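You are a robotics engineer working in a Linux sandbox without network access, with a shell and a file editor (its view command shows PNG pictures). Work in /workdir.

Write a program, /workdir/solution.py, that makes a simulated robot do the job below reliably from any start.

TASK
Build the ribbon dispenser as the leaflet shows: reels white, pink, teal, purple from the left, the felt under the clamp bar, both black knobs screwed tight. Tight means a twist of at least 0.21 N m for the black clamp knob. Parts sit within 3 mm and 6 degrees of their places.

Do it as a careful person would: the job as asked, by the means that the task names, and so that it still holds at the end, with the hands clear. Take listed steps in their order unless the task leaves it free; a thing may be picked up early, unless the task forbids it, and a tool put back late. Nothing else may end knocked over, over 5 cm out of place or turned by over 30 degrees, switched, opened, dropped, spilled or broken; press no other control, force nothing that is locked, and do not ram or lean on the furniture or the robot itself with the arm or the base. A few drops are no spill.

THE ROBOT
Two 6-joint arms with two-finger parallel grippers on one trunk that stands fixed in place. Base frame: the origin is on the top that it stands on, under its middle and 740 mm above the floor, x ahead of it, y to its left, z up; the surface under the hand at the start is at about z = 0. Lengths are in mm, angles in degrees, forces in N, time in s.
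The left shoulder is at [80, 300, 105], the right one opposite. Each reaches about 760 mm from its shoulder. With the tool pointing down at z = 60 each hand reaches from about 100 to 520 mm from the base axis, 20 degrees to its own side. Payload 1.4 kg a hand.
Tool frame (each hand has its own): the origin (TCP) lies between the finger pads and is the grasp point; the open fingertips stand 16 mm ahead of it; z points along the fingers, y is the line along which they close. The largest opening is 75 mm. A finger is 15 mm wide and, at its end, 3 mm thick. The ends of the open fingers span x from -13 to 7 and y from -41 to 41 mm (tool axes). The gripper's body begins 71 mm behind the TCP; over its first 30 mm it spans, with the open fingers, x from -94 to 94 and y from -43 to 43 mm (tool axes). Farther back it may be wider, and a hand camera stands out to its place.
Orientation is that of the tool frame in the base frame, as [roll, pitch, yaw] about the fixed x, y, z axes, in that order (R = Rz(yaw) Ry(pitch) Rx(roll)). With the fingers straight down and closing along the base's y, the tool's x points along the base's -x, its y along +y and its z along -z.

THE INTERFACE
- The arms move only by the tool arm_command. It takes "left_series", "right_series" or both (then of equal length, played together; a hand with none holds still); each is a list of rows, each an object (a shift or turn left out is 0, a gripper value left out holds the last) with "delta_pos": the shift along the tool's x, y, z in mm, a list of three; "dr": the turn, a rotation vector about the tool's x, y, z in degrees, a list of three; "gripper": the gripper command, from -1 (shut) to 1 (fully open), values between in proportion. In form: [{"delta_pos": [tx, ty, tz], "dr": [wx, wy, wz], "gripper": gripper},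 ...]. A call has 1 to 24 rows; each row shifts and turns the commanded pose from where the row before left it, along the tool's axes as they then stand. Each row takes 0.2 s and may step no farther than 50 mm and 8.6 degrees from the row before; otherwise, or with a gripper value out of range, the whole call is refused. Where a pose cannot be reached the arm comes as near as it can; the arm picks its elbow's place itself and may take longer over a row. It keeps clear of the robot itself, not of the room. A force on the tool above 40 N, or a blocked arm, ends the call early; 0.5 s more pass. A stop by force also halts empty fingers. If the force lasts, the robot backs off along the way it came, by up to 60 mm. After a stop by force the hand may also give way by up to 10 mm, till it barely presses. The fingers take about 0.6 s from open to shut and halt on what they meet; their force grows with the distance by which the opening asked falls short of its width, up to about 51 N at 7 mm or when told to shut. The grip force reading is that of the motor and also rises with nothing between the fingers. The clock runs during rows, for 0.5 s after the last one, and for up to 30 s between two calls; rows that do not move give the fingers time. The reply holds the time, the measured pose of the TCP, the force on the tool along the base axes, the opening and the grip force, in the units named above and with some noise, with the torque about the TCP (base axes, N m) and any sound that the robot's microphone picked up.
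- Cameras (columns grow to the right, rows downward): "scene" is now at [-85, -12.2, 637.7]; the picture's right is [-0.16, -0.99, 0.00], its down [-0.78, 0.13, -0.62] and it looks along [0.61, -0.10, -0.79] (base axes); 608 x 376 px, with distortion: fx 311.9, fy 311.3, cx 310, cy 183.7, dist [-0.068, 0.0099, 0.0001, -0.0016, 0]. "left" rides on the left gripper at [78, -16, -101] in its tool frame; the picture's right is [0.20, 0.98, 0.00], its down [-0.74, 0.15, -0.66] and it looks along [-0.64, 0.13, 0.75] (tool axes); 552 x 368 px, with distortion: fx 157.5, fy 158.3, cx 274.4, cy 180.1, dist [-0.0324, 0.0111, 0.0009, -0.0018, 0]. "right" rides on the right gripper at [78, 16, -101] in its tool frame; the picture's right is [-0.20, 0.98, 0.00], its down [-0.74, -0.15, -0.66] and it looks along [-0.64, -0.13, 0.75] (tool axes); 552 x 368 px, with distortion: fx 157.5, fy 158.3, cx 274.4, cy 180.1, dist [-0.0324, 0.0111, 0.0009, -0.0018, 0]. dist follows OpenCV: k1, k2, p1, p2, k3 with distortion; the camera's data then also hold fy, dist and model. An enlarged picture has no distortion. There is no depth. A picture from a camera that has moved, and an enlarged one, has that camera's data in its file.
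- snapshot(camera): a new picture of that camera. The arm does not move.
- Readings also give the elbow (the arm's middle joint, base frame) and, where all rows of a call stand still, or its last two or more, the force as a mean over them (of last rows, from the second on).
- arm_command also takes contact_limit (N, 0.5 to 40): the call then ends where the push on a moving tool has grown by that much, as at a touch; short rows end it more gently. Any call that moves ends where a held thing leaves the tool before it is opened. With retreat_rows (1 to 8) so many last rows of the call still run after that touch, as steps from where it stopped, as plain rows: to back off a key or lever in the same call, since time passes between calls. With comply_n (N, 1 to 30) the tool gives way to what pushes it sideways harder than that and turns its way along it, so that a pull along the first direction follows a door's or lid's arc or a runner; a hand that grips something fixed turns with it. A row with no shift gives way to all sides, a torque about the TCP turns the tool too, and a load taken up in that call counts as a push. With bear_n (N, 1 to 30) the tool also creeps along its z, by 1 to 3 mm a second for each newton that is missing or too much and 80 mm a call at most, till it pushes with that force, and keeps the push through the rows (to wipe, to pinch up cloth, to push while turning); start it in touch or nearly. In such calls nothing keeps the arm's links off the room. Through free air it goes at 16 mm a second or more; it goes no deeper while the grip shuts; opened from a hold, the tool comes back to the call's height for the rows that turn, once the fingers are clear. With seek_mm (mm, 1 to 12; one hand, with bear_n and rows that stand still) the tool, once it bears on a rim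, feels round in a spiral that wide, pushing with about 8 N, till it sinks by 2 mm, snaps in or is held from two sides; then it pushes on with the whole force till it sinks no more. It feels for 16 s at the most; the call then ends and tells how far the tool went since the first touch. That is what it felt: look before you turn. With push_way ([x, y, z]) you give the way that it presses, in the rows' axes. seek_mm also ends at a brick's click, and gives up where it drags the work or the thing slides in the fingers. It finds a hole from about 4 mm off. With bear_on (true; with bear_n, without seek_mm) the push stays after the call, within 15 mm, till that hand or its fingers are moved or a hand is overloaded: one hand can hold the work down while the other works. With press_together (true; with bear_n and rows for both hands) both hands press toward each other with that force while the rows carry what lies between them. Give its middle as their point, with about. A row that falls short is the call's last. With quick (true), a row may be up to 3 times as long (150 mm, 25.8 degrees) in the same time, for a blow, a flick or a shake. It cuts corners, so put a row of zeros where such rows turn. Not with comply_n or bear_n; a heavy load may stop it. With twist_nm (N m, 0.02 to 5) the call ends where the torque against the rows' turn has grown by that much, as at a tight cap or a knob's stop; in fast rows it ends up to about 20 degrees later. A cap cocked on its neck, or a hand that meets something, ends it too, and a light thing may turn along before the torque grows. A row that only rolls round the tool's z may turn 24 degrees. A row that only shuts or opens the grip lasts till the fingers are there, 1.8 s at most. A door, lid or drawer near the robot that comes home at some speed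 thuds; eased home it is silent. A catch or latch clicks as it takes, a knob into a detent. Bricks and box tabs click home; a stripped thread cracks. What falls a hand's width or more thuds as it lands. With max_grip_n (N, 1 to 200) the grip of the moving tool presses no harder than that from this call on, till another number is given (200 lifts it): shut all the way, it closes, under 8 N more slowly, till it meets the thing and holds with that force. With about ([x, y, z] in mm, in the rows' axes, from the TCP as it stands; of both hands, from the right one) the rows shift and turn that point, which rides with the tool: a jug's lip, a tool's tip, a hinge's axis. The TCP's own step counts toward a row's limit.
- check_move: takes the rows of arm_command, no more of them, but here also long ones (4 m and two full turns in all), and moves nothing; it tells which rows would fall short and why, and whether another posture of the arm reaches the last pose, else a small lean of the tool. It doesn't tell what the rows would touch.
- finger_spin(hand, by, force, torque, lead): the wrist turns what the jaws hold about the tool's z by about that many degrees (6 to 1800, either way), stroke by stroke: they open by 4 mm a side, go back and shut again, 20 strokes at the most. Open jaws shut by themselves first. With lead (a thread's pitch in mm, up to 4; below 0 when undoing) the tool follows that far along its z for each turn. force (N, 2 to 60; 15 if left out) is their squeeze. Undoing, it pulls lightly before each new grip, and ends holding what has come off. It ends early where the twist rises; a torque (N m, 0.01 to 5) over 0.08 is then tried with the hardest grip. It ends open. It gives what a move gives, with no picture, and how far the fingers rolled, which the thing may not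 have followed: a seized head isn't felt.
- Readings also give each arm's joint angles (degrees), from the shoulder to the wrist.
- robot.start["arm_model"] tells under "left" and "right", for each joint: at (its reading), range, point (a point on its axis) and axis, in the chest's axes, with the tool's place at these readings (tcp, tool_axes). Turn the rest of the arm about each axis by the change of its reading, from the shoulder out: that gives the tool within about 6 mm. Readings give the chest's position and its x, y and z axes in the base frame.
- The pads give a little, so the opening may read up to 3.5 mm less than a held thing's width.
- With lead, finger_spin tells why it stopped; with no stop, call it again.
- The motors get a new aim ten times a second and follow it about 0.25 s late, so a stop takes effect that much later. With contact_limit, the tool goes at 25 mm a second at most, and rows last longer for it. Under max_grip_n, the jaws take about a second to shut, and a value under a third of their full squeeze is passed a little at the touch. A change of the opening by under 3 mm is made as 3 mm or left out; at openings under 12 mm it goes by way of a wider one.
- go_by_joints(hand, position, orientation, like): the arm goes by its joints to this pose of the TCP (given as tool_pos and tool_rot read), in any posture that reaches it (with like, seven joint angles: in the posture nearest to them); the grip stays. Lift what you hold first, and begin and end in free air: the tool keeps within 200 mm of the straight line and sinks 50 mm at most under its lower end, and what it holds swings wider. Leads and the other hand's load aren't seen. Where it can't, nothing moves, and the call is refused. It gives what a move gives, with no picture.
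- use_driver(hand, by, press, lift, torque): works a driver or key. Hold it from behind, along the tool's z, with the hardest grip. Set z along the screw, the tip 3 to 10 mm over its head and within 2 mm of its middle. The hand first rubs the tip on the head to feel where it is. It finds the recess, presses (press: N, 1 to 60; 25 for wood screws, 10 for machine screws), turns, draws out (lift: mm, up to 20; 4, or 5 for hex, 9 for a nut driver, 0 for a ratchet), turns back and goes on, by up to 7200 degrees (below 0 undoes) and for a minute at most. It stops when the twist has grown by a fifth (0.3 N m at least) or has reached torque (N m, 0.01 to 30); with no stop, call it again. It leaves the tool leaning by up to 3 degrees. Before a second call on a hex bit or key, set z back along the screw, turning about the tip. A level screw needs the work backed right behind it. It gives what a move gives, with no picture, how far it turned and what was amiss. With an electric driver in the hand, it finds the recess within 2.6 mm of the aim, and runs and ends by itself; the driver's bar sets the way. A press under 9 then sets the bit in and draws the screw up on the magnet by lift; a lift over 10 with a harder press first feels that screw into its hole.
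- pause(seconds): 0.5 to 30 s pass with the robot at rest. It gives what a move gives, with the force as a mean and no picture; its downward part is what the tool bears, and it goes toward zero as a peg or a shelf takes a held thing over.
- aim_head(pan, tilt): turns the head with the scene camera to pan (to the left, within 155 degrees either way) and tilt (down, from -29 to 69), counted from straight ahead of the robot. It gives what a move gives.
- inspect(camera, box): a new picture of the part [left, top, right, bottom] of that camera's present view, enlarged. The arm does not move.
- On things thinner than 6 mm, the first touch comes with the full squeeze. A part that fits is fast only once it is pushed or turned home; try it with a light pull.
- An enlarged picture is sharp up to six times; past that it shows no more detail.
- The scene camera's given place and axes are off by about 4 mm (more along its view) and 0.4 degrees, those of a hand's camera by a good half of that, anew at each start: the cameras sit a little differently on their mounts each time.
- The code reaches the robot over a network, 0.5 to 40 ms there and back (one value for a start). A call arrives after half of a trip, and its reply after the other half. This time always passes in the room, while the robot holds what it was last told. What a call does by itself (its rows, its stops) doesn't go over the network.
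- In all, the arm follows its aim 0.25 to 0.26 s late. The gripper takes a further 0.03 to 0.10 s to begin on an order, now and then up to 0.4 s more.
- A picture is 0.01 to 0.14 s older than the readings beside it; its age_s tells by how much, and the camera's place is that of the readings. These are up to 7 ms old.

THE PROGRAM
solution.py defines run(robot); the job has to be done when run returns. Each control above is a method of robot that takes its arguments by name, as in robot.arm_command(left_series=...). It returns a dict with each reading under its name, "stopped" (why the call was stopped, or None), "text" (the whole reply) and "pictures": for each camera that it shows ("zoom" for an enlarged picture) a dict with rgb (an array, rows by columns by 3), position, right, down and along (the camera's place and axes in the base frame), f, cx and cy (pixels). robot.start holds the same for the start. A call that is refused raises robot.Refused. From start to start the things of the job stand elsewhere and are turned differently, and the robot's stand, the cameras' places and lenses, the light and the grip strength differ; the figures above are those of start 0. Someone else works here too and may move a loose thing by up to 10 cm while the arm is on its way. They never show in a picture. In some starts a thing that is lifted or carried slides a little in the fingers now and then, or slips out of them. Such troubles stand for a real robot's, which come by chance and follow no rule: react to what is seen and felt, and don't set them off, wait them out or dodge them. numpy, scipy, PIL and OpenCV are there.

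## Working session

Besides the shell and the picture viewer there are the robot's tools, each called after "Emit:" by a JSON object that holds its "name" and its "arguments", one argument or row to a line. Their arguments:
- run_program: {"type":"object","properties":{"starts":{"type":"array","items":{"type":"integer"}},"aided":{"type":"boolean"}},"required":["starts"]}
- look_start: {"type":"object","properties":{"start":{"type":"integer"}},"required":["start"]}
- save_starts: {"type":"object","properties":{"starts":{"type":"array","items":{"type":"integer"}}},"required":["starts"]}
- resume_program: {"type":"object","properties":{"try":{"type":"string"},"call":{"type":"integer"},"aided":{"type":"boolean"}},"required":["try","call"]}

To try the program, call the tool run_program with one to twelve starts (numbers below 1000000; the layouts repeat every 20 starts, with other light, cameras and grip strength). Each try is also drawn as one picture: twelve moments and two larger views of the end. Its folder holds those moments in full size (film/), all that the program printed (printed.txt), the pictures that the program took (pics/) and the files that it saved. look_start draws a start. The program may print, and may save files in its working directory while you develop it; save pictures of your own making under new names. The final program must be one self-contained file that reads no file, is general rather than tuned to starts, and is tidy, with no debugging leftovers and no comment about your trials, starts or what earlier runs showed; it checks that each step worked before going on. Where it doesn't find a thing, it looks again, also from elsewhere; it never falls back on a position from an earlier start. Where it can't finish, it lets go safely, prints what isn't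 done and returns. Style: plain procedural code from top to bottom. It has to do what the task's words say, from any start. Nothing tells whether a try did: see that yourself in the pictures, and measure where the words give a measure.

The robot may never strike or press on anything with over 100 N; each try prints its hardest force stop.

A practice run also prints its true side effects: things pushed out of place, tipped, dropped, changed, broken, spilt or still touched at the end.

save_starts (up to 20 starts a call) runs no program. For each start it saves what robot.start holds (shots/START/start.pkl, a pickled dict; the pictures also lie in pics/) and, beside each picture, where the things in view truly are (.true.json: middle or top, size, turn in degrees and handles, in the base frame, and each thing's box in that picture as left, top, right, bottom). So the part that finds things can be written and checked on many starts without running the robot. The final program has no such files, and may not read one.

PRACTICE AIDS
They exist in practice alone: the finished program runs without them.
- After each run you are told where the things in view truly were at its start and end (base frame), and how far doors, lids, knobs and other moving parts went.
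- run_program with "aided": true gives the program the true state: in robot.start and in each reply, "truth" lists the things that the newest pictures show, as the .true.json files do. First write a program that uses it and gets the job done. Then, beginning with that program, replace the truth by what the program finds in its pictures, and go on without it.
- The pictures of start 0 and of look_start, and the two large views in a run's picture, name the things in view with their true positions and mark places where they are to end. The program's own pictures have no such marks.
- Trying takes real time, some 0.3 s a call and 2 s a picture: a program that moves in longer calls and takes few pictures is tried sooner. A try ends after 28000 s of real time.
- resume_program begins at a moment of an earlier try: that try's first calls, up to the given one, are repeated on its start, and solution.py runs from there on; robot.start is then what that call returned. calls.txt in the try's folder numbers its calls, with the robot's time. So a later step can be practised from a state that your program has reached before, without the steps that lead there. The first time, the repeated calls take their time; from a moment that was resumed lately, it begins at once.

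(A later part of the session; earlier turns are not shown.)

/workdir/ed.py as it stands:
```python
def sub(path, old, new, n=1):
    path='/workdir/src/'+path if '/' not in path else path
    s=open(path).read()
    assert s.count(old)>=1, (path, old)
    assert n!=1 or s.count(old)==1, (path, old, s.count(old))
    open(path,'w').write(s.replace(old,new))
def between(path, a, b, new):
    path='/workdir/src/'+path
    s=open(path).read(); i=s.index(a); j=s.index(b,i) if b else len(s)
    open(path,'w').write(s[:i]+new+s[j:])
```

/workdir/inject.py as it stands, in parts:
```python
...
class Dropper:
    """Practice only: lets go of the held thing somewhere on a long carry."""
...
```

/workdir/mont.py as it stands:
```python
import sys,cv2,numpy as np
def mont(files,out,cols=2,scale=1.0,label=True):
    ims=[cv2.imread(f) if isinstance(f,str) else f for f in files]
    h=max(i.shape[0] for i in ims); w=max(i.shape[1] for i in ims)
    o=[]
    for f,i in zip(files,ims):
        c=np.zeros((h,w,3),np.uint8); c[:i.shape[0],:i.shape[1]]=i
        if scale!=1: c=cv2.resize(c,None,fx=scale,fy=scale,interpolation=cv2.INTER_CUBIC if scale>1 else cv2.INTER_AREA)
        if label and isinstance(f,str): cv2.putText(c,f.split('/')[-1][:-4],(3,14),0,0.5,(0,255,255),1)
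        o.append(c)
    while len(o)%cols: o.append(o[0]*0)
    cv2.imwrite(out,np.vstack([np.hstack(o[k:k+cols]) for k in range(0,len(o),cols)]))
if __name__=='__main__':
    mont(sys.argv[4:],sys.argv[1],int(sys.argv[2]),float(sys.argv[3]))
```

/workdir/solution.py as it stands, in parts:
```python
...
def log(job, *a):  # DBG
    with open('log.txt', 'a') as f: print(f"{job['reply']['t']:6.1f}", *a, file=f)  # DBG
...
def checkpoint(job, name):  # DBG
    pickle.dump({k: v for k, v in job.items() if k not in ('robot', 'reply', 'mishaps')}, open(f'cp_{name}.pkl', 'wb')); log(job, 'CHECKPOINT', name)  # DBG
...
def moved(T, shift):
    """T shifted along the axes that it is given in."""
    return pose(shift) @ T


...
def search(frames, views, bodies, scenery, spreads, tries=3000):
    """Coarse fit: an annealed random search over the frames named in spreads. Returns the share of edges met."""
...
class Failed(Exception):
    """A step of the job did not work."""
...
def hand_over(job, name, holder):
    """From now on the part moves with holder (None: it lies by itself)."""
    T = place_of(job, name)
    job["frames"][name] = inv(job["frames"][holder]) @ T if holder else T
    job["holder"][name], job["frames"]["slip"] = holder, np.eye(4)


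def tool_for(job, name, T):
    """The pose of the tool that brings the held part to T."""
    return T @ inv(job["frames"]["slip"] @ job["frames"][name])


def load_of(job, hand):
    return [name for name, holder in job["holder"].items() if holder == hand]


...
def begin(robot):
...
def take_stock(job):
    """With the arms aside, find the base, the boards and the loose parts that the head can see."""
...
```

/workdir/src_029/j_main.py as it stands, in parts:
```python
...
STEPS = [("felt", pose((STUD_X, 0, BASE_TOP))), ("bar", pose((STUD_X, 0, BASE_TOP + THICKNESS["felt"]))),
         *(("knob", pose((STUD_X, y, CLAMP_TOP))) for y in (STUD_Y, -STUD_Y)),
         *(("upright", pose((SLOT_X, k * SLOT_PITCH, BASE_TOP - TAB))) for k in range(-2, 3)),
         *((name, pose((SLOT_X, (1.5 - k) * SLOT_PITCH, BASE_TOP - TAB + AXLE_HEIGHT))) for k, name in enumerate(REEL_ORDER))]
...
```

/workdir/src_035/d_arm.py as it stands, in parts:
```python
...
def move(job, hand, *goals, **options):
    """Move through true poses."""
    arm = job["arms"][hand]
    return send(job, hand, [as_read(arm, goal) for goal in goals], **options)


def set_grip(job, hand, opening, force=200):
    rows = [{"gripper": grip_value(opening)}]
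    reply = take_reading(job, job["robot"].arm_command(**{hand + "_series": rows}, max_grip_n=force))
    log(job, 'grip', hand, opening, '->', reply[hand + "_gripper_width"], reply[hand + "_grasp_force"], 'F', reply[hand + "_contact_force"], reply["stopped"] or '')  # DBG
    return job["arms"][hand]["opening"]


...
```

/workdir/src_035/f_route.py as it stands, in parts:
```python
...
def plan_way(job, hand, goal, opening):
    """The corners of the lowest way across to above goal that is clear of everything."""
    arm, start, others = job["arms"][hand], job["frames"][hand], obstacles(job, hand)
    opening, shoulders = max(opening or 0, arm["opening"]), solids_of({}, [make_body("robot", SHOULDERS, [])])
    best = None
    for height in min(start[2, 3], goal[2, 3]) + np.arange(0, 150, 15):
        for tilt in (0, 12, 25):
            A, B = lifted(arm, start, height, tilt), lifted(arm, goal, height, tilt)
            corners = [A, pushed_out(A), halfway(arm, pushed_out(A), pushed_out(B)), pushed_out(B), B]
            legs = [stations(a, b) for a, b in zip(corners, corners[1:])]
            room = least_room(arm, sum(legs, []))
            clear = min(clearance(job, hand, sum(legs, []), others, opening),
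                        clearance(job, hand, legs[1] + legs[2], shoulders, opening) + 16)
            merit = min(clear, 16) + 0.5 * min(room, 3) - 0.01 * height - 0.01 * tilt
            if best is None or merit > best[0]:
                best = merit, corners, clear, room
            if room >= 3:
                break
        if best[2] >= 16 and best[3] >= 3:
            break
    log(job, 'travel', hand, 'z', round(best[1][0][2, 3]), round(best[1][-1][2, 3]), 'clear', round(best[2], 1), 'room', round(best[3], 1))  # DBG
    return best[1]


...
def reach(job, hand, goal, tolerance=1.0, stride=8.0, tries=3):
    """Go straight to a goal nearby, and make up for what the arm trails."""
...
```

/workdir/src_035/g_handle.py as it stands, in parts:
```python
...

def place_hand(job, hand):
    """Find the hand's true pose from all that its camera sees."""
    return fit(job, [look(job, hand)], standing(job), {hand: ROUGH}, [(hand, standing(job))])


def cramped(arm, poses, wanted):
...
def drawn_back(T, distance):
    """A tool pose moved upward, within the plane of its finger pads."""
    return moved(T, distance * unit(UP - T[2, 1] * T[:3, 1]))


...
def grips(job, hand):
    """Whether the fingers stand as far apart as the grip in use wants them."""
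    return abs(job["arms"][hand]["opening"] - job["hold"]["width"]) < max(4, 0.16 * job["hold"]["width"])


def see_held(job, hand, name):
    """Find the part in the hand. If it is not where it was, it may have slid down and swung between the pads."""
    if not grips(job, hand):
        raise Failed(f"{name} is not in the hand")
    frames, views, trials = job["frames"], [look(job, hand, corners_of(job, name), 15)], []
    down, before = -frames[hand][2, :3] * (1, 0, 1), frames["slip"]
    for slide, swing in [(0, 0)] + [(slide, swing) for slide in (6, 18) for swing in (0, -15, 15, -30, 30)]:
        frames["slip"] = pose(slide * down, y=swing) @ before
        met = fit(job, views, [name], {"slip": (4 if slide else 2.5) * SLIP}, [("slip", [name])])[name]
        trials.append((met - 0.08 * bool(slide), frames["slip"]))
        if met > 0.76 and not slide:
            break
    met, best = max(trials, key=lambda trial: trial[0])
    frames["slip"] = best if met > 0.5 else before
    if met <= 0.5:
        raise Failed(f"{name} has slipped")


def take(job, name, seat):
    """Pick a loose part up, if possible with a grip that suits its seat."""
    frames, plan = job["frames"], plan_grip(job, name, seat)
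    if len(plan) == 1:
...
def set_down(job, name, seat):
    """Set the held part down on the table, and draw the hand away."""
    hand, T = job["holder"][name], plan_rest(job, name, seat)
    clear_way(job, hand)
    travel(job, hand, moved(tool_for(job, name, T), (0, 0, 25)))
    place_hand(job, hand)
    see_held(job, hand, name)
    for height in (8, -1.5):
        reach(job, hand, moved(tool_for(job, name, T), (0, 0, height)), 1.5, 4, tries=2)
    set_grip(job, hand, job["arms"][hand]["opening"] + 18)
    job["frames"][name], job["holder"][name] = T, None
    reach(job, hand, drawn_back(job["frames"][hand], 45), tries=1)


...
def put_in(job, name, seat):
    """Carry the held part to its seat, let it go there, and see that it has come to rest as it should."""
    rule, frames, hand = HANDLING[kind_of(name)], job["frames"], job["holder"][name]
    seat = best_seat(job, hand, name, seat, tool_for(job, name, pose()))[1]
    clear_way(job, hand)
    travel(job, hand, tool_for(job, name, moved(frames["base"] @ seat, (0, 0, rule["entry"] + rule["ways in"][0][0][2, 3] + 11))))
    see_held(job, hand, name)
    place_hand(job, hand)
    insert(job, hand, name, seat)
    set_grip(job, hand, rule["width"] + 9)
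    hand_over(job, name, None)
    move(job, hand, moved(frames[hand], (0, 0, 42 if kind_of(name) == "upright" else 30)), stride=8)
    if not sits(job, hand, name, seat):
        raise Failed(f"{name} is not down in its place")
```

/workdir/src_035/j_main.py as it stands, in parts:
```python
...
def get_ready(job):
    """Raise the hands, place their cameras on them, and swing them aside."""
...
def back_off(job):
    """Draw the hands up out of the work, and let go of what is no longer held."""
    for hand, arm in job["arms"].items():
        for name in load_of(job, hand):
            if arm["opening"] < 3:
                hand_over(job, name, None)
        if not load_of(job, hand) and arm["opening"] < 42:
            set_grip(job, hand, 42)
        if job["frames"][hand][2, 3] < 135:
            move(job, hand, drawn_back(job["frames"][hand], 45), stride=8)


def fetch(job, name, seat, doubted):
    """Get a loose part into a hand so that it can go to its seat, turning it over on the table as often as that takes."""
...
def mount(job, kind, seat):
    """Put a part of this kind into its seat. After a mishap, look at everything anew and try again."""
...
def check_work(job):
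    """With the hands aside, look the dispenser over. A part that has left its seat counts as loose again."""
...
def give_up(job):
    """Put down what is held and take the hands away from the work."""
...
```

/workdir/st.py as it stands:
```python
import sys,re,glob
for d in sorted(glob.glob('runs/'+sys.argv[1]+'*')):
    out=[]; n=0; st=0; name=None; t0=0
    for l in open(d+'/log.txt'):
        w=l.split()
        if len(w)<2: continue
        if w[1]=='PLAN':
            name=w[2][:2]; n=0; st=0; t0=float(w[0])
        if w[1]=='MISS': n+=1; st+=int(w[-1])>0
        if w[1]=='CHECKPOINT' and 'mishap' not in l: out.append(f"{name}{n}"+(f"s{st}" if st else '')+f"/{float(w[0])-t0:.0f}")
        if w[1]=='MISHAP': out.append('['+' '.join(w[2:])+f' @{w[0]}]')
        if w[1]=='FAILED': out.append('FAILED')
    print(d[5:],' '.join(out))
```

```bash
cd /workdir && grep -E "^ *70[0-9]\.[0-9] fit \{'upright 5'" runs/035_start71/log.txt | cut -c1-130 | head -12; cat exp.py | head -20; python3 - <<'E'
from ed import *
sub('g_handle.py','''def see_held(job, hand, name):
    """Find the part in the hand. If it is not where it was, it may have slid down and swung between the pads."""
    if not grips(job, hand):
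        raise Failed(f"{name} is not in the hand")
    frames,''','''def find_held(job, hand, name):
    """Find the part in the hand: it may have slid down and swung between the pads. Returns whether it was found."""
    frames,''')
sub('g_handle.py','''    frames["slip"] = best if met > 0.5 else before
    if met <= 0.5:
        raise Failed(f"{name} has slipped")
''','''    frames["slip"] = best if met > 0.5 else before
    return met > 0.5


def see_held(job, hand, name):
    if not (grips(job, hand) and find_held(job, hand, name)):
        raise Failed(f"{name} is not in the hand as it should be")
''')
sub('g_handle.py','''    place_hand(job, hand)
    see_held(job, hand, name)
    for height in (8, -1.5):
        reach(job, hand, moved(tool_for(job, name, T), (0, 0, height)), 1.5, 4, tries=2)
''','''    place_hand(job, hand)
    find_held(job, hand, name)
    for height in (8, -1.5):
        reach(job, hand, moved(tool_for(job, name, T), (0, 0, height)), 1.5, 4, tries=2)
''')
sub('g_handle.py','moved(tool_for(job, name, T), (0, 0, 25)))','moved(tool_for(job, name, T), (0, 0, 30)))')
sub('g_handle.py','rule["ways in"][0][0][2, 3] + 11))))','rule["ways in"][0][0][2, 3] + 18))))')
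sub('j_main.py','''            if arm["opening"] < 3:
                hand_over(job, name, None)
''','''            if arm["opening"] < 3:
                hand_over(job, name, None)
            else:
                find_held(job, hand, name)
''')
sub('f_route.py','''    best = None
    for height in min(''','''    best, wanted = None, 24 if load_of(job, hand) else 16
    for height in min(''')
sub('f_route.py','shoulders, opening) + 16)','shoulders, opening) + wanted)')
sub('f_route.py','merit = min(clear, 16) + 0.5','merit = min(clear, wanted) + 0.5')
sub('f_route.py','if best[2] >= 16 and','if best[2] >= wanted and')
E
cat > exp_drop.py <<'E'
import lib
from lib import *
from inject import Dropper
import os,re
def run(robot):
    seed=int(re.search(r'start(\d+)',os.getcwd()).group(1)); rng=np.random.default_rng(seed)
    job=begin(Dropper(robot,seed)); get_ready(job); take_stock(job)
    lib.screw_down=lambda *a: None
    real=lib.put_in; todo={int(rng.choice(c)) for c in ([0,1],[2,3],[4,5,6,7,8],[9,10,11,12])}; cur=[0]
    def put(job,name,seat):
        job['robot'].armed=cur[0] in todo; todo.discard(cur[0])
        try: real(job,name,seat)
        finally: job['robot'].armed=False
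    lib.put_in=put
    for step,(kind,seat) in enumerate(STEPS):
        cur[0]=step
        try:
            name=mount(job,kind,seat); job["done"][name], job["frames"][name] = step, seat
            checkpoint(job, name.replace(' ', ''))
        except job['mishaps'] as e:
            log(job,'FAILED',e); print('FAILED',e); give_up(job)
            if kind=='upright': break
    check_work(job); print('done',len(job['done']))
E
printf "import sys; sys.path.insert(0,'/workdir')\nfrom exp_drop import *\n" > solution.py; cat lib.py
```

```text
 704.3 fit {'upright 5': 0.37} slip: [ -7.3   -1.37   2.86  -0.72 -11.39  -1.37] +-[0.52 0.42 1.19 0.72 0.81 0.5 ]
 704.3 fit {'upright 5': 0.62} slip: [-11.55  -0.48   3.79   0.09 -21.26  -0.19] +-[0.33 0.31 1.23 0.28 0.79 0.41]
 704.3 fit {'upright 5': 0.62} slip: [ -1.48  -0.7    5.73  -0.24 -18.52  -0.11] +-[0.44 0.32 1.83 0.29 1.32 0.44]
 704.3 fit {'upright 5': 0.45} slip: [-11.3   -1.63   1.31  -0.91 -16.26  -0.92] +-[1.11 0.34 2.07 0.3  1.49 0.41]
 704.3 fit {'upright 5': 0.91} slip: [  4.75  -0.43  10.24   0.01 -11.23   0.47] +-[0.49 0.27 1.3  0.27 0.75 0.37]
 704.3 fit {'upright 5': 0.42} slip: [-12.63  -2.56  -0.01  -2.19   1.02  -2.84] +-[0.73 0.82 1.17 0.78 1.39 0.83]
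 704.3 fit {'upright 5': 0.54} slip: [-13.07  -0.42   3.16  -0.31 -13.84  -0.11] +-[0.7  0.36 1.83 0.29 1.18 0.45]
 704.3 fit {'upright 5': 0.93} slip: [ -5.94  -0.02   4.15   0.01 -25.63   0.22] +-[0.37 0.27 1.06 0.27 0.6  0.39]
 704.3 fit {'upright 5': 0.3} slip: [-7.87 -2.34 -2.56 -1.36 -1.31 -1.34] +-[2.31 0.62 1.86 1.13 1.38 0.64]
 704.3 fit {'upright 5': 0.95} slip: [ -4.95  -0.06   5.17   0.13 -10.73   0.38] +-[0.37 0.27 1.04 0.27 0.59 0.39]
 704.3 fit {'upright 5': 0.38} slip: [-7.38 -2.51 -2.11 -1.95  6.28 -2.68] +-[1.82 0.82 1.23 0.89 1.93 0.81]
import sys; sys.path.insert(0,'/workdir')
from lib import *
def aided(job):
    T=job['robot'].snapshot(camera='scene')['truth']; F=job['frames']; H=job['holder']
    def put(n,c,z,yaw): F[n]=pose((c[0],c[1],z),z=yaw); H[n]=None
    k=u=0
    for t in T:
        n,c=t['name'],t['centre']
        if 'upright' in n and 'board' not in n: put(f'upright {u}',c,8,t['yaw']+90); u+=1
        if 'felt' in n: put('felt',c,16,t['yaw']+90)
        if 'bar' in n: put('bar',c,16,t['yaw']+90)
        if 'knob' in n: put(f'knob {k}',c,t['foot_top_z'][0],0); k+=1
        if n.endswith('reel'): put(n.split()[0],c,34,t['yaw'])
        if n=='board of uprights': put('rack',c,0,t['yaw']+90)
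        if n=='board of reels': put('tray',c,0,t['yaw']+90)
        if n=='dispenser base': put('base',c,0,t['yaw']+90)
    log(job,'AIDED',{n:F[n][:3,3].round().tolist() for n in H})
def truth(job,word,cam='scene'):
    r=job['robot'].snapshot(camera=cam)
    return [(t['name'][:12],np.round(t['centre'],1).tolist(),t.get('yaw'),t.get('foot_top_z')) for t in r['truth'] if word in t['name']]
import glob,pickle,os,json,time
_src=''.join(open(f).read() for f in sorted(glob.glob('/workdir/src/*.py')))
exec(compile(_src,'all.py','exec'))
np.set_printoptions(precision=2,suppress=True,linewidth=200)
def overlay(frames,view,bodies,scenery=None,scale=2,gamma=0.8):
    im=(255*(view['rgb'][:,:,::-1]/255.)**gamma).astype(np.uint8); im=cv2.resize(im,None,fx=scale,fy=scale,interpolation=cv2.INTER_CUBIC)
    for b in bodies:
        px,n,w,_=visible_edges(frames,view,b,bodies if scenery is None else scenery)
        if not len(px): continue
        m,c=match_edges(view,px,n,2)
        for p,mm,cc in zip(px,m,c):
            q=tuple(int(v) for v in np.round(((p+0.5)*scale-0.5)*16))
            cv2.circle(im,q,12,(0,255,0) if abs(mm)<1.3 and cc>0.15 else (0,0,255),-1,cv2.LINE_AA,4)
    return im
def load(f): return pickle.load(open(f,'rb'))
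def readpose(r,h): return pose(r[h+'_tool_pos'],*r[h+'_tool_rot'])
def loadshot(f):
    d=load(f); v=d['view']; v['rgb']=cv2.imdecode(d['png'],1); v['smooth']=cv2.GaussianBlur(v['rgb'].astype(np.float32),(0,0),0.8)
    job={'frames':d['frames'],'holder':d['holder'],'arms':d['arms'],'reply':{'t':0}}
    return job,v
```

```bash
cd /workdir && python3 - <<'E'
from ed import *
between('j_main.py','def back_off(job):','def fetch(','''def back_off(job):
    """Draw the hands up out of the work, and see what they still hold."""
    for hand, arm in job["arms"].items():
        for name in load_of(job, hand) if arm["opening"] < 3 else []:
            hand_over(job, name, None)
        if not load_of(job, hand) and arm["opening"] < 42:
            set_grip(job, hand, 42)
        if job["frames"][hand][2, 3] < 135:
            move(job, hand, drawn_back(job["frames"][hand], 45), stride=8)
        for name in load_of(job, hand):
            find_held(job, hand, name)


''')
E
```

```text
(no output)
```

Emit:
{"name": "run_program", "arguments": {
  "starts": [0,1,2,3]
}}

```text
start 0: the program ran to its end; ended at 757 s after 671 calls; force stops 0; side effects: none; picture: runs/036_start0/film.png
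truly, at the start (base frame, mm): wooden upright middle [385.0, 336.0, 47.0], turned -90.0 degrees; wooden upright middle [385.0, 290.0, 47.0], turned -90.0 degrees; wooden upright middle [386.0, 244.0, 47.0], turned -90.0 degrees; wooden upright middle [386.0, 198.0, 47.0], turned -90.0 degrees; wooden upright middle [386.0, 152.0, 47.0], turned -90.0 degrees; white lace reel middle [383.0, -320.0, 34.0], turned 2.0 degrees; pink ribbon reel middle [287.0, -414.0, 34.0], turned 2.0 degrees; teal ribbon reel middle [387.0, -410.0, 34.0], turned 2.0 degrees; purple ribbon reel middle [283.0, -324.0, 34.0], turned 2.0 degrees; green felt strip middle [241.0, 244.0, 19.0], turned -90.0 degrees; silver clamp bar middle [296.0, 244.0, 20.0], turned -90.0 degrees; black clamp knob middle [314.0, -262.0, 15.0], turned -170.0 degrees; black clamp knob middle [408.0, -225.0, 15.0], turned -130.0 degrees; board of uprights middle [331.0, 244.0, 8.0], turned -90.0 degrees; board of reels middle [334.0, -342.0, 7.0], turned -88.0 degrees; small pink lace top middle [602.0, 277.0, 31.0], its own corners (two of the hem, then the upper outer ends) [[618.0, 350.0, 10.0], [666.0, 185.0, 2.0], [597.0, 252.0, 1.0], [583.0, 273.0, 1.0]], the middle of its top edge [662.0, 247.0, 2.0], 15% lying open
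truly, at the end (base frame, mm): wooden upright middle [344.0, 26.0, 51.0], turned -90.0 degrees; wooden upright middle [344.0, -16.0, 51.0], turned -90.0 degrees; wooden upright middle [344.0, -60.0, 51.0], turned -90.0 degrees; wooden upright middle [344.0, -103.0, 51.0], turned -90.0 degrees; wooden upright middle [344.0, -147.0, 51.0], turned -90.0 degrees; white lace reel middle [344.0, 5.0, 71.0], turned -180.0 degrees; pink ribbon reel middle [345.0, -38.0, 71.0], turned -179.0 degrees; teal ribbon reel middle [344.0, -81.0, 72.0], turned -1.0 degrees; purple ribbon reel middle [345.0, -125.0, 71.0], turned -1.0 degrees; green felt strip middle [260.0, -61.0, 27.0], turned -90.0 degrees; silver clamp bar middle [260.0, -61.0, 33.0], turned -90.0 degrees; black clamp knob middle [260.0, -164.0, 49.0], turned 90.0 degrees; black clamp knob middle [260.0, 44.0, 49.0], turned -129.0 degrees; board of reels middle [334.0, -342.0, 7.0], turned -88.0 degrees; board of uprights middle [330.0, 244.0, 8.0], turned -90.0 degrees
Trying again: the left arm was stopped on its way
Trying again: the right arm was stopped on its way
Trying again: the left arm was stopped on its way
Trying again: the right arm was stopped on its way
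done 13

start 1: the program ran to its end; ended at 732 s after 633 calls; force stops 0; side effects: none; picture: runs/036_start1/film.png
truly, at the start (base frame, mm): wooden upright middle [405.0, 322.0, 47.0], turned -93.0 degrees; wooden upright middle [403.0, 276.0, 47.0], turned -93.0 degrees; wooden upright middle [401.0, 230.0, 47.0], turned -93.0 degrees; wooden upright middle [398.0, 184.0, 47.0], turned -93.0 degrees; wooden upright middle [396.0, 138.0, 47.0], turned -93.0 degrees; white lace reel middle [379.0, -312.0, 34.0], turned 7.0 degrees; pink ribbon reel middle [291.0, -413.0, 34.0], turned 7.0 degrees; teal ribbon reel middle [390.0, -401.0, 34.0], turned 7.0 degrees; purple ribbon reel middle [280.0, -324.0, 34.0], turned 7.0 degrees; green felt strip middle [256.0, 237.0, 19.0], turned -93.0 degrees; silver clamp bar middle [311.0, 234.0, 20.0], turned -93.0 degrees; black clamp knob middle [172.0, -248.0, 7.0], turned 124.0 degrees; black clamp knob middle [360.0, -243.0, 15.0], turned -83.0 degrees; board of uprights middle [346.0, 232.0, 8.0], turned -93.0 degrees; board of reels middle [332.0, -338.0, 7.0], turned -83.0 degrees; small pink lace top middle [602.0, 277.0, 31.0], its own corners (two of the hem, then the upper outer ends) [[618.0, 350.0, 10.0], [666.0, 185.0, 2.0], [597.0, 252.0, 1.0], [583.0, 273.0, 1.0]], the middle of its top edge [662.0, 247.0, 2.0], 15% lying open
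truly, at the end (base frame, mm): wooden upright middle [344.0, 27.0, 51.0], turned -90.0 degrees; wooden upright middle [344.0, -16.0, 51.0], turned -90.0 degrees; wooden upright middle [344.0, -60.0, 51.0], turned -90.0 degrees; wooden upright middle [344.0, -103.0, 51.0], turned -90.0 degrees; wooden upright middle [344.0, -146.0, 51.0], turned -90.0 degrees; white lace reel middle [345.0, 5.0, 71.0], turned 180.0 degrees; pink ribbon reel middle [344.0, -38.0, 72.0], turned 0.0 degrees; teal ribbon reel middle [345.0, -81.0, 72.0], turned -180.0 degrees; purple ribbon reel middle [345.0, -124.0, 72.0], turned 178.0 degrees; green felt strip middle [260.0, -60.0, 27.0], turned -90.0 degrees; silver clamp bar middle [260.0, -60.0, 33.0], turned -90.0 degrees; black clamp knob middle [260.0, -164.0, 49.0], turned 78.0 degrees; black clamp knob middle [260.0, 44.0, 49.0], turned -84.0 degrees; board of reels middle [332.0, -338.0, 7.0], turned -83.0 degrees; board of uprights middle [346.0, 232.0, 8.0], turned -93.0 degrees
Trying again: the left arm was stopped on its way
Trying again: the right arm was stopped on its way
Trying again: the left arm was stopped on its way
Trying again: the right arm was stopped on its way
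Trying again: the right arm was stopped on its way
done 13

start 2: the program ran to its end; ended at 656 s after 519 calls; force stops 0; side effects: none; picture: runs/036_start2/film.png
truly, at the start (base frame, mm): wooden upright middle [326.0, 324.0, 47.0], turned -85.0 degrees; wooden upright middle [330.0, 278.0, 47.0], turned -85.0 degrees; wooden upright middle [334.0, 232.0, 47.0], turned -85.0 degrees; wooden upright middle [338.0, 186.0, 47.0], turned -85.0 degrees; wooden upright middle [342.0, 140.0, 47.0], turned -85.0 degrees; white lace reel middle [325.0, -325.0, 34.0], turned 0.0 degrees; teal ribbon reel middle [325.0, -415.0, 34.0], turned 0.0 degrees; purple ribbon reel middle [225.0, -325.0, 34.0], turned 0.0 degrees; green felt strip middle [190.0, 219.0, 19.0], turned -85.0 degrees; silver clamp bar middle [245.0, 224.0, 20.0], turned -85.0 degrees; black clamp knob middle [129.0, -247.0, 7.0], turned 57.0 degrees; black clamp knob middle [306.0, -246.0, 15.0], turned 47.0 degrees; board of uprights middle [279.0, 227.0, 8.0], turned -85.0 degrees; small pink lace top middle [552.0, 277.0, 31.0], its own corners (two of the hem, then the upper outer ends) [[568.0, 350.0, 10.0], [616.0, 185.0, 2.0], [547.0, 252.0, 1.0], [533.0, 273.0, 1.0]], the middle of its top edge [612.0, 247.0, 2.0], 15% lying open; board of reels middle [275.0, -345.0, 7.0], turned -90.0 degrees; green shorts middle [546.0, -388.0, 37.0], its own corners (two of the hem, then the upper outer ends) [[508.0, -364.0, 1.0], [527.0, -450.0, 2.0], [577.0, -412.0, 2.0], [592.0, -363.0, 1.0]], the middle of its top edge [638.0, -382.0, 6.0], 24% lying open
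truly, at the end (base frame, mm): wooden upright middle [326.0, 324.0, 47.0], turned -85.0 degrees; wooden upright middle [330.0, 278.0, 47.0], turned -85.0 degrees; wooden upright middle [334.0, 232.0, 47.0], turned -85.0 degrees; wooden upright middle [338.0, 186.0, 47.0], turned -85.0 degrees; wooden upright middle [357.0, -571.0, 6.0], turned -176.0 degrees; white lace reel middle [325.0, -325.0, 34.0], turned 0.0 degrees; pink ribbon reel middle [225.0, -415.0, 34.0], turned 0.0 degrees; teal ribbon reel middle [325.0, -415.0, 34.0], turned 0.0 degrees; purple ribbon reel middle [225.0, -325.0, 34.0], turned 0.0 degrees; green felt strip middle [210.0, -60.0, 27.0], turned -90.0 degrees; silver clamp bar middle [210.0, -59.0, 33.0], turned -90.0 degrees; black clamp knob middle [210.0, -164.0, 49.0], turned 18.0 degrees; black clamp knob middle [210.0, 44.0, 49.0], turned 112.0 degrees; board of reels middle [275.0, -345.0, 7.0], turned -90.0 degrees; board of uprights middle [279.0, 227.0, 8.0], turned -85.0 degrees; small blue lace top middle [544.0, -576.0, 32.0], its own corners (two of the hem, then the upper outer ends) [[465.0, -583.0, 6.0], [479.0, -532.0, 1.0], [550.0, -496.0, 41.0], [621.0, -582.0, 1.0]], the middle of its top edge [557.0, -534.0, 59.0], 13% lying open
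Trying again: the left arm was stopped on its way
Trying again: the right arm was stopped on its way
Trying again: the left arm was stopped on its way
Trying again: upright 5 is not in the hand as it should be
Trying again: upright 5 is not in the hand as it should be
Trying again: upright 5 is not in the hand as it should be
Trying again: upright 5 is not in the hand as it should be
Trying again: upright 5 is not in the hand as it should be
Trying again: upright 5 is not in the hand as it should be
Trying again: upright 5 is not in the hand as it should be
FAILED upright 5 could not be put in
done 4

start 3: the program ran to its end; ended at 859 s after 710 calls; force stops 0; side effects: none; picture: runs/036_start3/film.png
truly, at the start (base frame, mm): wooden upright middle [327.0, 237.0, 47.0], turned -86.0 degrees; wooden upright middle [330.0, 191.0, 47.0], turned -86.0 degrees; wooden upright middle [333.0, 145.0, 47.0], turned -86.0 degrees; wooden upright middle [336.0, 99.0, 47.0], turned -86.0 degrees; wooden upright middle [339.0, 53.0, 47.0], turned -86.0 degrees; white lace reel middle [325.0, -425.0, 34.0], turned 0.0 degrees; pink ribbon reel middle [225.0, -515.0, 34.0], turned 0.0 degrees; teal ribbon reel middle [325.0, -515.0, 34.0], turned 0.0 degrees; green felt strip middle [188.0, 136.0, 19.0], turned -86.0 degrees; silver clamp bar middle [243.0, 140.0, 20.0], turned -86.0 degrees; black clamp knob middle [292.0, -336.0, 15.0], turned -99.0 degrees; black clamp knob middle [350.0, -363.0, 15.0], turned -68.0 degrees; purple sock middle [546.0, 307.0, 19.0], its own corners (two of the hem, then the upper outer ends) [[492.0, 277.0, 3.0], [598.0, 326.0, 1.0], [564.0, 342.0, 2.0], [551.0, 343.0, 7.0]], the middle of its top edge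 [566.0, 320.0, 51.0], 38% lying open; dispenser leaflet middle [526.0, -148.0, 133.0], turned -87.0 degrees; purple sock middle [553.0, 377.0, 16.0], its own corners (two of the hem, then the upper outer ends) [[488.0, 361.0, 3.0], [571.0, 411.0, 9.0], [540.0, 426.0, 2.0], [585.0, 416.0, 19.0]], the middle of its top edge [586.0, 362.0, 15.0], 40% lying open; small pink lace top middle [552.0, 177.0, 31.0], its own corners (two of the hem, then the upper outer ends) [[568.0, 250.0, 10.0], [616.0, 85.0, 2.0], [547.0, 152.0, 1.0], [533.0, 173.0, 1.0]], the middle of its top edge [612.0, 147.0, 2.0], 15% lying open
truly, at the end (base frame, mm): wooden upright middle [327.0, 237.0, 47.0], turned -86.0 degrees; wooden upright middle [330.0, 191.0, 47.0], turned -86.0 degrees; wooden upright middle [333.0, 145.0, 47.0], turned -86.0 degrees; wooden upright middle [336.0, 99.0, 47.0], turned -86.0 degrees; wooden upright middle [357.0, -138.0, 23.0], turned 180.0 degrees; white lace reel middle [326.0, -423.0, 34.0], turned 0.0 degrees; pink ribbon reel middle [226.0, -513.0, 34.0], turned 0.0 degrees; teal ribbon reel middle [326.0, -513.0, 34.0], turned 0.0 degrees; purple ribbon reel middle [226.0, -423.0, 34.0], turned 0.0 degrees; green felt strip middle [210.0, -159.0, 27.0], turned -90.0 degrees; silver clamp bar middle [209.0, -159.0, 33.0], turned -90.0 degrees; black clamp knob middle [268.0, -303.0, 13.0], turned 54.0 degrees; black clamp knob middle [210.0, -56.0, 49.0], turned -87.0 degrees; board of reels middle [276.0, -443.0, 7.0], turned -90.0 degrees; dispenser base middle [265.0, -160.0, 25.0], turned -90.0 degrees; board of uprights middle [278.0, 142.0, 8.0], turned -86.0 degrees
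Trying again: the left arm was stopped on its way
Trying again: the right arm was stopped on its way
Trying again: the right hand met something
Trying again: the right hand met something
Trying again: the right hand met something
Trying again: the right hand met something
Trying again: the right hand met something
Trying again: the right hand met something
Trying again: the right hand met something
Trying again: the right hand met something
Trying again: the right hand met something
Trying again: the right hand met something
FAILED knob 1 could not be put in
Trying again: the right arm was stopped on its way
Trying again: upright 5 is not in the hand as it should be
Trying again: upright 5 is not in the hand as it should be
Trying again: upright 5 is not in the hand as it should be
Trying again: upright 5 is not in the hand as it should be
Trying again: upright 5 is not in the hand as it should be
Trying again: upright 5 is not in the hand as it should be
Trying again: upright 5 is not in the hand as it should be
FAILED upright 5 could not be put in
done 3
```

```bash
cd /workdir && python3 st.py 036 | cut -c1-600; awk '$1>170' runs/036_start2/log.txt | grep -E "MISHAP|REST|GRIP|HELD|grip |SPOT upright 5|FAILED" | cut -c1-170 | head -40
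```

```text
036_start0 fe36s4/135 [the left arm was stopped on its way @168.3] ba6/35 kn4/35 [the right arm was stopped on its way @289.9] kn6/36 up4/34 up3/28 [the left arm was stopped on its way @423.1] up8/55 up5/30 up5/33 wh6/41 [the right arm was stopped on its way @629.4] pi6/33 te6/36 pu5/30
036_start1 [the left arm was stopped on its way @45.8] fe6/29 ba8s1/38 kn3/31 [the right arm was stopped on its way @178.4] kn3/25 up4/31 up4/28 up3/24 [the left arm was stopped on its way @320.1] up6/44 up7/32 wh6/39 pi8/38 te6/36 [the right arm was stopped on its way @564.9] [the right arm was stopped on its way @653.2] pu6/51
036_start2 fe11s2/65 [the left arm was stopped on its way @95.8] ba6/33 [the right arm was stopped on its way @172.0] kn7/37 kn5/30 [the left arm was stopped on its way @282.3] [upright 5 is not in the hand as it should be @374.6] [upright 5 is not in the hand as it should be @420.8] [upright 5 is not in the hand as it should be @463.6] [upright 5 is not in the hand as it should be @509.3] [upright 5 is not in the hand as it should be @555.0] [upright 5 is not in the hand as it should be @601.2] [upright 5 is not in the hand as it should be @649.7] FAILED
036_start3 fe5/44 [the left arm was stopped on its way @74.5] ba8s1/40 [the right arm was stopped on its way @163.5] [the right hand met something @189.7] [the right hand met something @213.1] kn3/30 [the right hand met something @261.5] [the right hand met something @290.0] [the right hand met something @319.3] [the right hand met something @348.4] [the right hand met something @372.6] [the right hand met something @399.8] [the right hand met something @423.9] [the right hand met something @451.4] FAILED [the right arm was stopped on its way @479.8] [upright 5 is not in the hand as it should 
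 172.0 MISHAP the right arm was stopped on its way
 173.3 grip left 42 -> 41.6 0.0 F [0.0, -1.0, -0.8] 
 174.4 grip right 42 -> 41.8 0.2 F [0.7, 0.8, 1.4] 
 180.6 SPOT upright 5 0.79 [345.2  141.4    8.04  -0.01   0.04   5.12]
 202.7 GRIP knob 1 [-0.66  0.56  1.15 -0.36 -0.64  0.02]
 204.3 grip right 0 -> 25.2 31.3 F [0.1, -0.6, 0.3] 
 205.6 HELD knob 1 [-0.73  0.13  2.32 -0.05  1.45  0.13]
 227.0 grip right 35 -> 35.2 0.0 F [0.6, 0.0, 2.5] 
 238.3 GRIP knob 2 [ 0.41 -0.16 -0.8   0.22 -0.31 -0.01]
 239.9 grip right 0 -> 26.4 30.3 F [-1.2, -0.6, 0.9] 
 241.2 HELD knob 2 [ 0.83  0.06 -0.33  0.06  0.68  0.05]
 257.1 grip right 35 -> 35.2 0.0 F [-0.3, 0.7, 1.6] 
 273.6 GRIP upright 5 [ 0.68  0.58  0.41 -0.22  0.18 -0.1 ]
 274.6 grip left 0 -> 11.2 53.2 F [0.0, 0.8, 0.8] 
 275.9 HELD upright 5 [ 1.49 -0.59  0.19 -0.68 -0.44 -0.45]
 282.3 MISHAP the left arm was stopped on its way
 283.5 grip left 42 -> 41.6 0.0 F [1.0, -0.3, 0.3] 
 286.2 grip right 42 -> 42.2 0.1 F [0.9, 1.8, -0.4] 
 293.5 SPOT upright 5 0.75 [332.6  -99.36  28.27  90.27   2.32   3.38]
 324.1 SPOT upright 5 0.83 [332.86 -98.11  28.25  90.23   2.4    3.46]
 333.5 GRIP upright 5 [-0.06 -0.66 -0.5   0.18  0.45 -0.2 ]
 335.1 grip right 0 -> 58.8 31.6 F [0.5, 0.9, 1.5] 
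 336.4 HELD upright 5 [ 0.21  0.89 -0.06  0.74 -0.23  0.  ]
 336.4 REST upright 5 -12.9 [ 281.43 -563.74    5.84   69.28  -69.28  -69.28] tool [-0.    0.74 -0.23]
 350.1 grip right 76.8 -> 74.8 0.0 F [-0.3, 1.8, 7.0] 
 355.0 SPOT upright 5 0.8 [ 281.49 -563.98    5.66   69.39  -69.11  -69.21]
 370.1 GRIP upright 5 [ 0.46 -0.78  0.43  0.08  0.04  0.1 ]
 373.3 grip right 0 -> 0.0 18.5 F [-0.2, -0.8, -0.8] 
 374.6 MISHAP upright 5 is not in the hand as it should be
 375.5 grip left 42 -> 41.6 0.0 F [0.0, 0.0, -1.1] 
 376.6 grip right 42 -> 42.2 0.1 F [0.3, 0.4, 0.1] 
 385.1 SPOT upright 5 0.53 [ 282.24  -13.85   16.02   -0.01   -0.03 -179.68]
 398.6 SPOT upright 5 0.81 [ 299.31 -569.07    5.77   66.66  -73.2   -73.14]
 416.3 GRIP upright 5 [ 1.17 -0.74  0.36  0.09  0.   -0.1 ]
 419.5 grip right 0 -> 0.0 0.1 F [0.5, -0.8, -0.5] 
 420.8 MISHAP upright 5 is not in the hand as it should be
 421.7 grip left 42 -> 41.6 0.0 F [0.0, 0.0, 0.4] 
 422.8 grip right 42 -> 41.8 0.0 F [-0.6, 1.5, -1.6] 
 427.6 SPOT upright 5 0.62 [259.43  25.1   15.95   0.03  -0.01  -0.28]
 442.0 SPOT upright 5 0.79 [ 309.79 -571.94    7.49   64.24  -72.2   -72.74]
```

```bash
cd /workdir && awk '$1>163 && $1<292' runs/036_start3/log.txt | grep -E "MISHAP|REST|GRIP|HELD|grip |SPOT knob|FAILED|PLAN|shot|send" | cut -c1-150 | tail -32; awk '$1>479' runs/036_start3/log.txt | grep -E "MISHAP|REST|GRIP|HELD|grip right 0|SPOT upright 5|FAILED|PLAN" | cut -c1-150 | head -14
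```

```text
 257.3    shot 104
 258.7 send right 3 at [ 267.06 -316.61   34.92] lag [ 3.12 -0.24 -8.53  0.62 -0.24  0.15] F [-3.8, -2.6, 8.4] w 44.0  ["right joints allow a turn abo
 259.6 send right 2 at [ 267.4  -316.12   34.37] lag [  3.79   2.55 -16.51   0.98  -0.26   0.53] F [-2.5, -7.5, 16.6] w 44.0  ["right joints allow a t
 260.8 send right 2 at [ 267.25 -315.71   33.18] lag [  4.62   4.94 -23.34   1.49  -0.72   0.99] F [-4.4, -4.7, 24.3] w 43.8  ["right joints allow a t
 261.5 MISHAP the right hand met something
 261.5    shot 105
 261.5    shot 106
 261.5    shot 107
 262.4 grip left 42 -> 41.6 0.0 F [0.4, -0.2, 1.2] 
 264.3 send right 6 at [ 258.23 -323.08   76.59] lag [ 0.51 -4.1   1.31  0.29 -0.    0.13] F [-2.5, 2.1, -1.9] w 44.0  ["right joints allow a turn abo
 267.5 send right 13 at [ 135.19 -486.46  149.69] lag [-0.04 -3.64  0.15 -0.05  0.07  0.03] F [0.0, 1.2, -0.6] w 44.0  ["right joints allow a turn abo
 267.5 SPOT knob 1 0.84 [ 262.49 -305.34   16.86   41.83   79.08  -12.46]
 267.5    shot 108
 278.2 send right 13 at [ 241.34 -299.14  159.74] lag [ 3.85 -5.57  0.21  0.06 -0.44 -0.07] F [-0.5, -0.2, -1.2] w 74.8  ["right joints allow a turn a
 278.2    shot 109
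 278.2 SPOT knob 1 0.84 [ 262.69 -307.04   16.85   41.89   79.05  -12.52]
 278.2    shot 110
 278.2 PLAN knob 1 -26.3 right cost 10 tilt 85 pick [-20.59  -2.19  34.46]
 283.5 send right 11 at [ 254.68 -322.15   69.4 ] lag [ 3.19 -4.29 -0.74  0.42 -0.25 -0.47] F [0.4, 0.9, 1.6] w 44.0  ["right joints allow a turn abou
 283.5    shot 111
 283.5    shot 112
 285.5 send right 4 at [ 264.37 -322.2    47.31] lag [ 2.09 -2.4  -1.84  0.5  -0.12 -0.15] F [-0.2, 0.1, 1.1] w 44.0  ["right joints allow a turn abou
 286.2 send right 1 at [ 262.48 -320.4    45.84] lag [ 2.5  -2.28 -1.66  0.34 -0.38  0.15] F [1.0, -0.7, -0.4] w 44.0  ["right joints allow a turn abo
 286.2    shot 113
 287.6 send right 3 at [ 268.12 -315.26   33.71] lag [ 2.74 -0.79 -9.46  0.54 -0.24  0.55] F [-2.0, -4.9, 8.3] w 44.0  ["right joints allow a turn abo
 288.5 send right 2 at [ 268.05 -315.07   33.26] lag [  2.57   0.49 -16.87   1.01  -0.12   0.72] F [-4.0, -4.8, 15.9] w 43.8  ["right joints allow a t
 289.3 send right 1 at [ 268.06 -314.97   32.35] lag [  2.38   1.67 -23.42   1.31  -0.25   0.8 ] F [-3.4, -7.0, 25.5] w 43.8  ["right joints allow a t
 290.0 MISHAP the right hand met something
 290.0    shot 114
 290.0    shot 115
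 290.0    shot 116
 290.9 grip left 42 -> 41.6 0.0 F [0.2, 0.9, -0.4] 
 479.8 MISHAP the right arm was stopped on its way
 487.1 SPOT upright 5 0.77 [ 303.01 -187.92   29.82   89.97   -2.13   -2.09]
 518.9 SPOT upright 5 0.83 [ 302.72 -188.     29.8    89.96   -1.75   -1.66]
 518.9 PLAN upright 5 -12.4 right cost 10 tilt 50 pick [-30.49 -31.76 -83.96]
 532.1 GRIP upright 5 [-0.19  0.2  -0.23  0.06  0.02 -0.07]
 535.1 grip right 0 -> 0.0 33.5 F [5.3, -1.1, 0.0] 
 536.4 MISHAP upright 5 is not in the hand as it should be
 545.6 SPOT upright 5 0.81 [ 314.94 -176.19   29.83   88.43  -19.66  -19.59]
 576.2 SPOT upright 5 0.75 [ 314.86 -176.18   29.88   88.4   -19.72  -19.62]
 576.2 PLAN upright 5 -12.4 right cost 10 tilt 50 pick [-22.55 -35.58 -62.17]
 586.6 GRIP upright 5 [ 0.39  0.44  0.36  0.16  0.06 -0.16]
 590.1 grip right 0 -> 0.0 30.6 F [-4.3, 2.9, -2.4] 
 591.4 MISHAP upright 5 is not in the hand as it should be
 599.8 SPOT upright 5 0.76 [ 321.59 -161.94   29.82   87.54  -24.56  -24.49]
```

```bash
cd /workdir && python3 - <<'E'
import cv2
a=cv2.imread('runs/036_start3/o/114.jpg'); print(a.shape)
cv2.imwrite('/tmp/a.png',cv2.resize(a[130:270,320:520],None,fx=2.7,fy=2.7,interpolation=cv2.INTER_CUBIC))
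E
python3 mont.py /tmp/m.png 2 1 /tmp/a.png runs/036_start3/o/112.jpg runs/036_start3/o/113.jpg runs/036_start3/o/116.jpg; grep -E "PLAN knob|SPOT knob|MISHAP|GRIP knob|HELD knob" runs/036_start3/log.txt | head -24 | cut -c1-130
```

```text
(376, 608, 3)
  13.4 SPOT knob 1 0.98 [ 294.2  -343.93    8.25    0.      0.      0.  ]
  13.4 SPOT knob 2 0.97 [ 352.81 -371.      8.23    0.     -0.     -0.  ]
  74.5 MISHAP the left arm was stopped on its way
  82.6 SPOT knob 1 0.98 [ 294.02 -343.84    8.24    0.      0.      0.  ]
  82.6 SPOT knob 2 0.97 [ 352.58 -370.88    8.22    0.     -0.      0.  ]
 137.1 PLAN knob 1 0.1 right cost 0 tilt 5 pick [-0. -5.  0.]
 155.6 GRIP knob 1 [-0.81 -0.19 -0.05 -0.03 -0.13 -0.12]
 158.3 HELD knob 1 [-1.39  0.1   0.49 -0.15  0.32  0.08]
 163.5 MISHAP the right arm was stopped on its way
 170.9 SPOT knob 1 0.86 [ 274.59 -315.03   13.6  -104.91   36.89  104.89]
 170.9 SPOT knob 2 0.97 [ 352.47 -370.76    8.22    0.01   -0.      0.  ]
 179.1 SPOT knob 1 0.83 [ 274.61 -315.46   13.6  -105.47   36.19  105.45]
 179.1 PLAN knob 1 -25.1 right cost 10 tilt 85 pick [-1.65  4.81 37.85]
 189.7 MISHAP the right hand met something
 195.6 SPOT knob 1 0.87 [ 263.57 -306.32   14.89   27.67   85.88  -28.17]
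 195.6 SPOT knob 2 0.97 [ 352.48 -370.78    8.21    0.01   -0.      0.  ]
 202.3 SPOT knob 1 0.85 [ 263.59 -307.49   14.89   27.65   85.88  -28.15]
 202.3 PLAN knob 1 -27.0 right cost 10 tilt 85 pick [-1.24  3.9  35.7 ]
 213.1 MISHAP the right hand met something
 219.0 SPOT knob 1 0.86 [ 263.28 -306.08   15.38   27.56   85.81  -28.11]
 219.0 SPOT knob 2 0.97 [ 352.46 -370.75    8.21    0.01   -0.      0.  ]
 219.0 PLAN knob 2 -0.0 right cost 0 tilt 5 pick [ -0.88  -4.95 -19.99]
 233.4 GRIP knob 2 [-0.51  0.71 -0.48 -0.11 -0.02  0.21]
 236.1 HELD knob 2 [ 0.23  0.24 -1.03  0.18  0.04  0.26]
```

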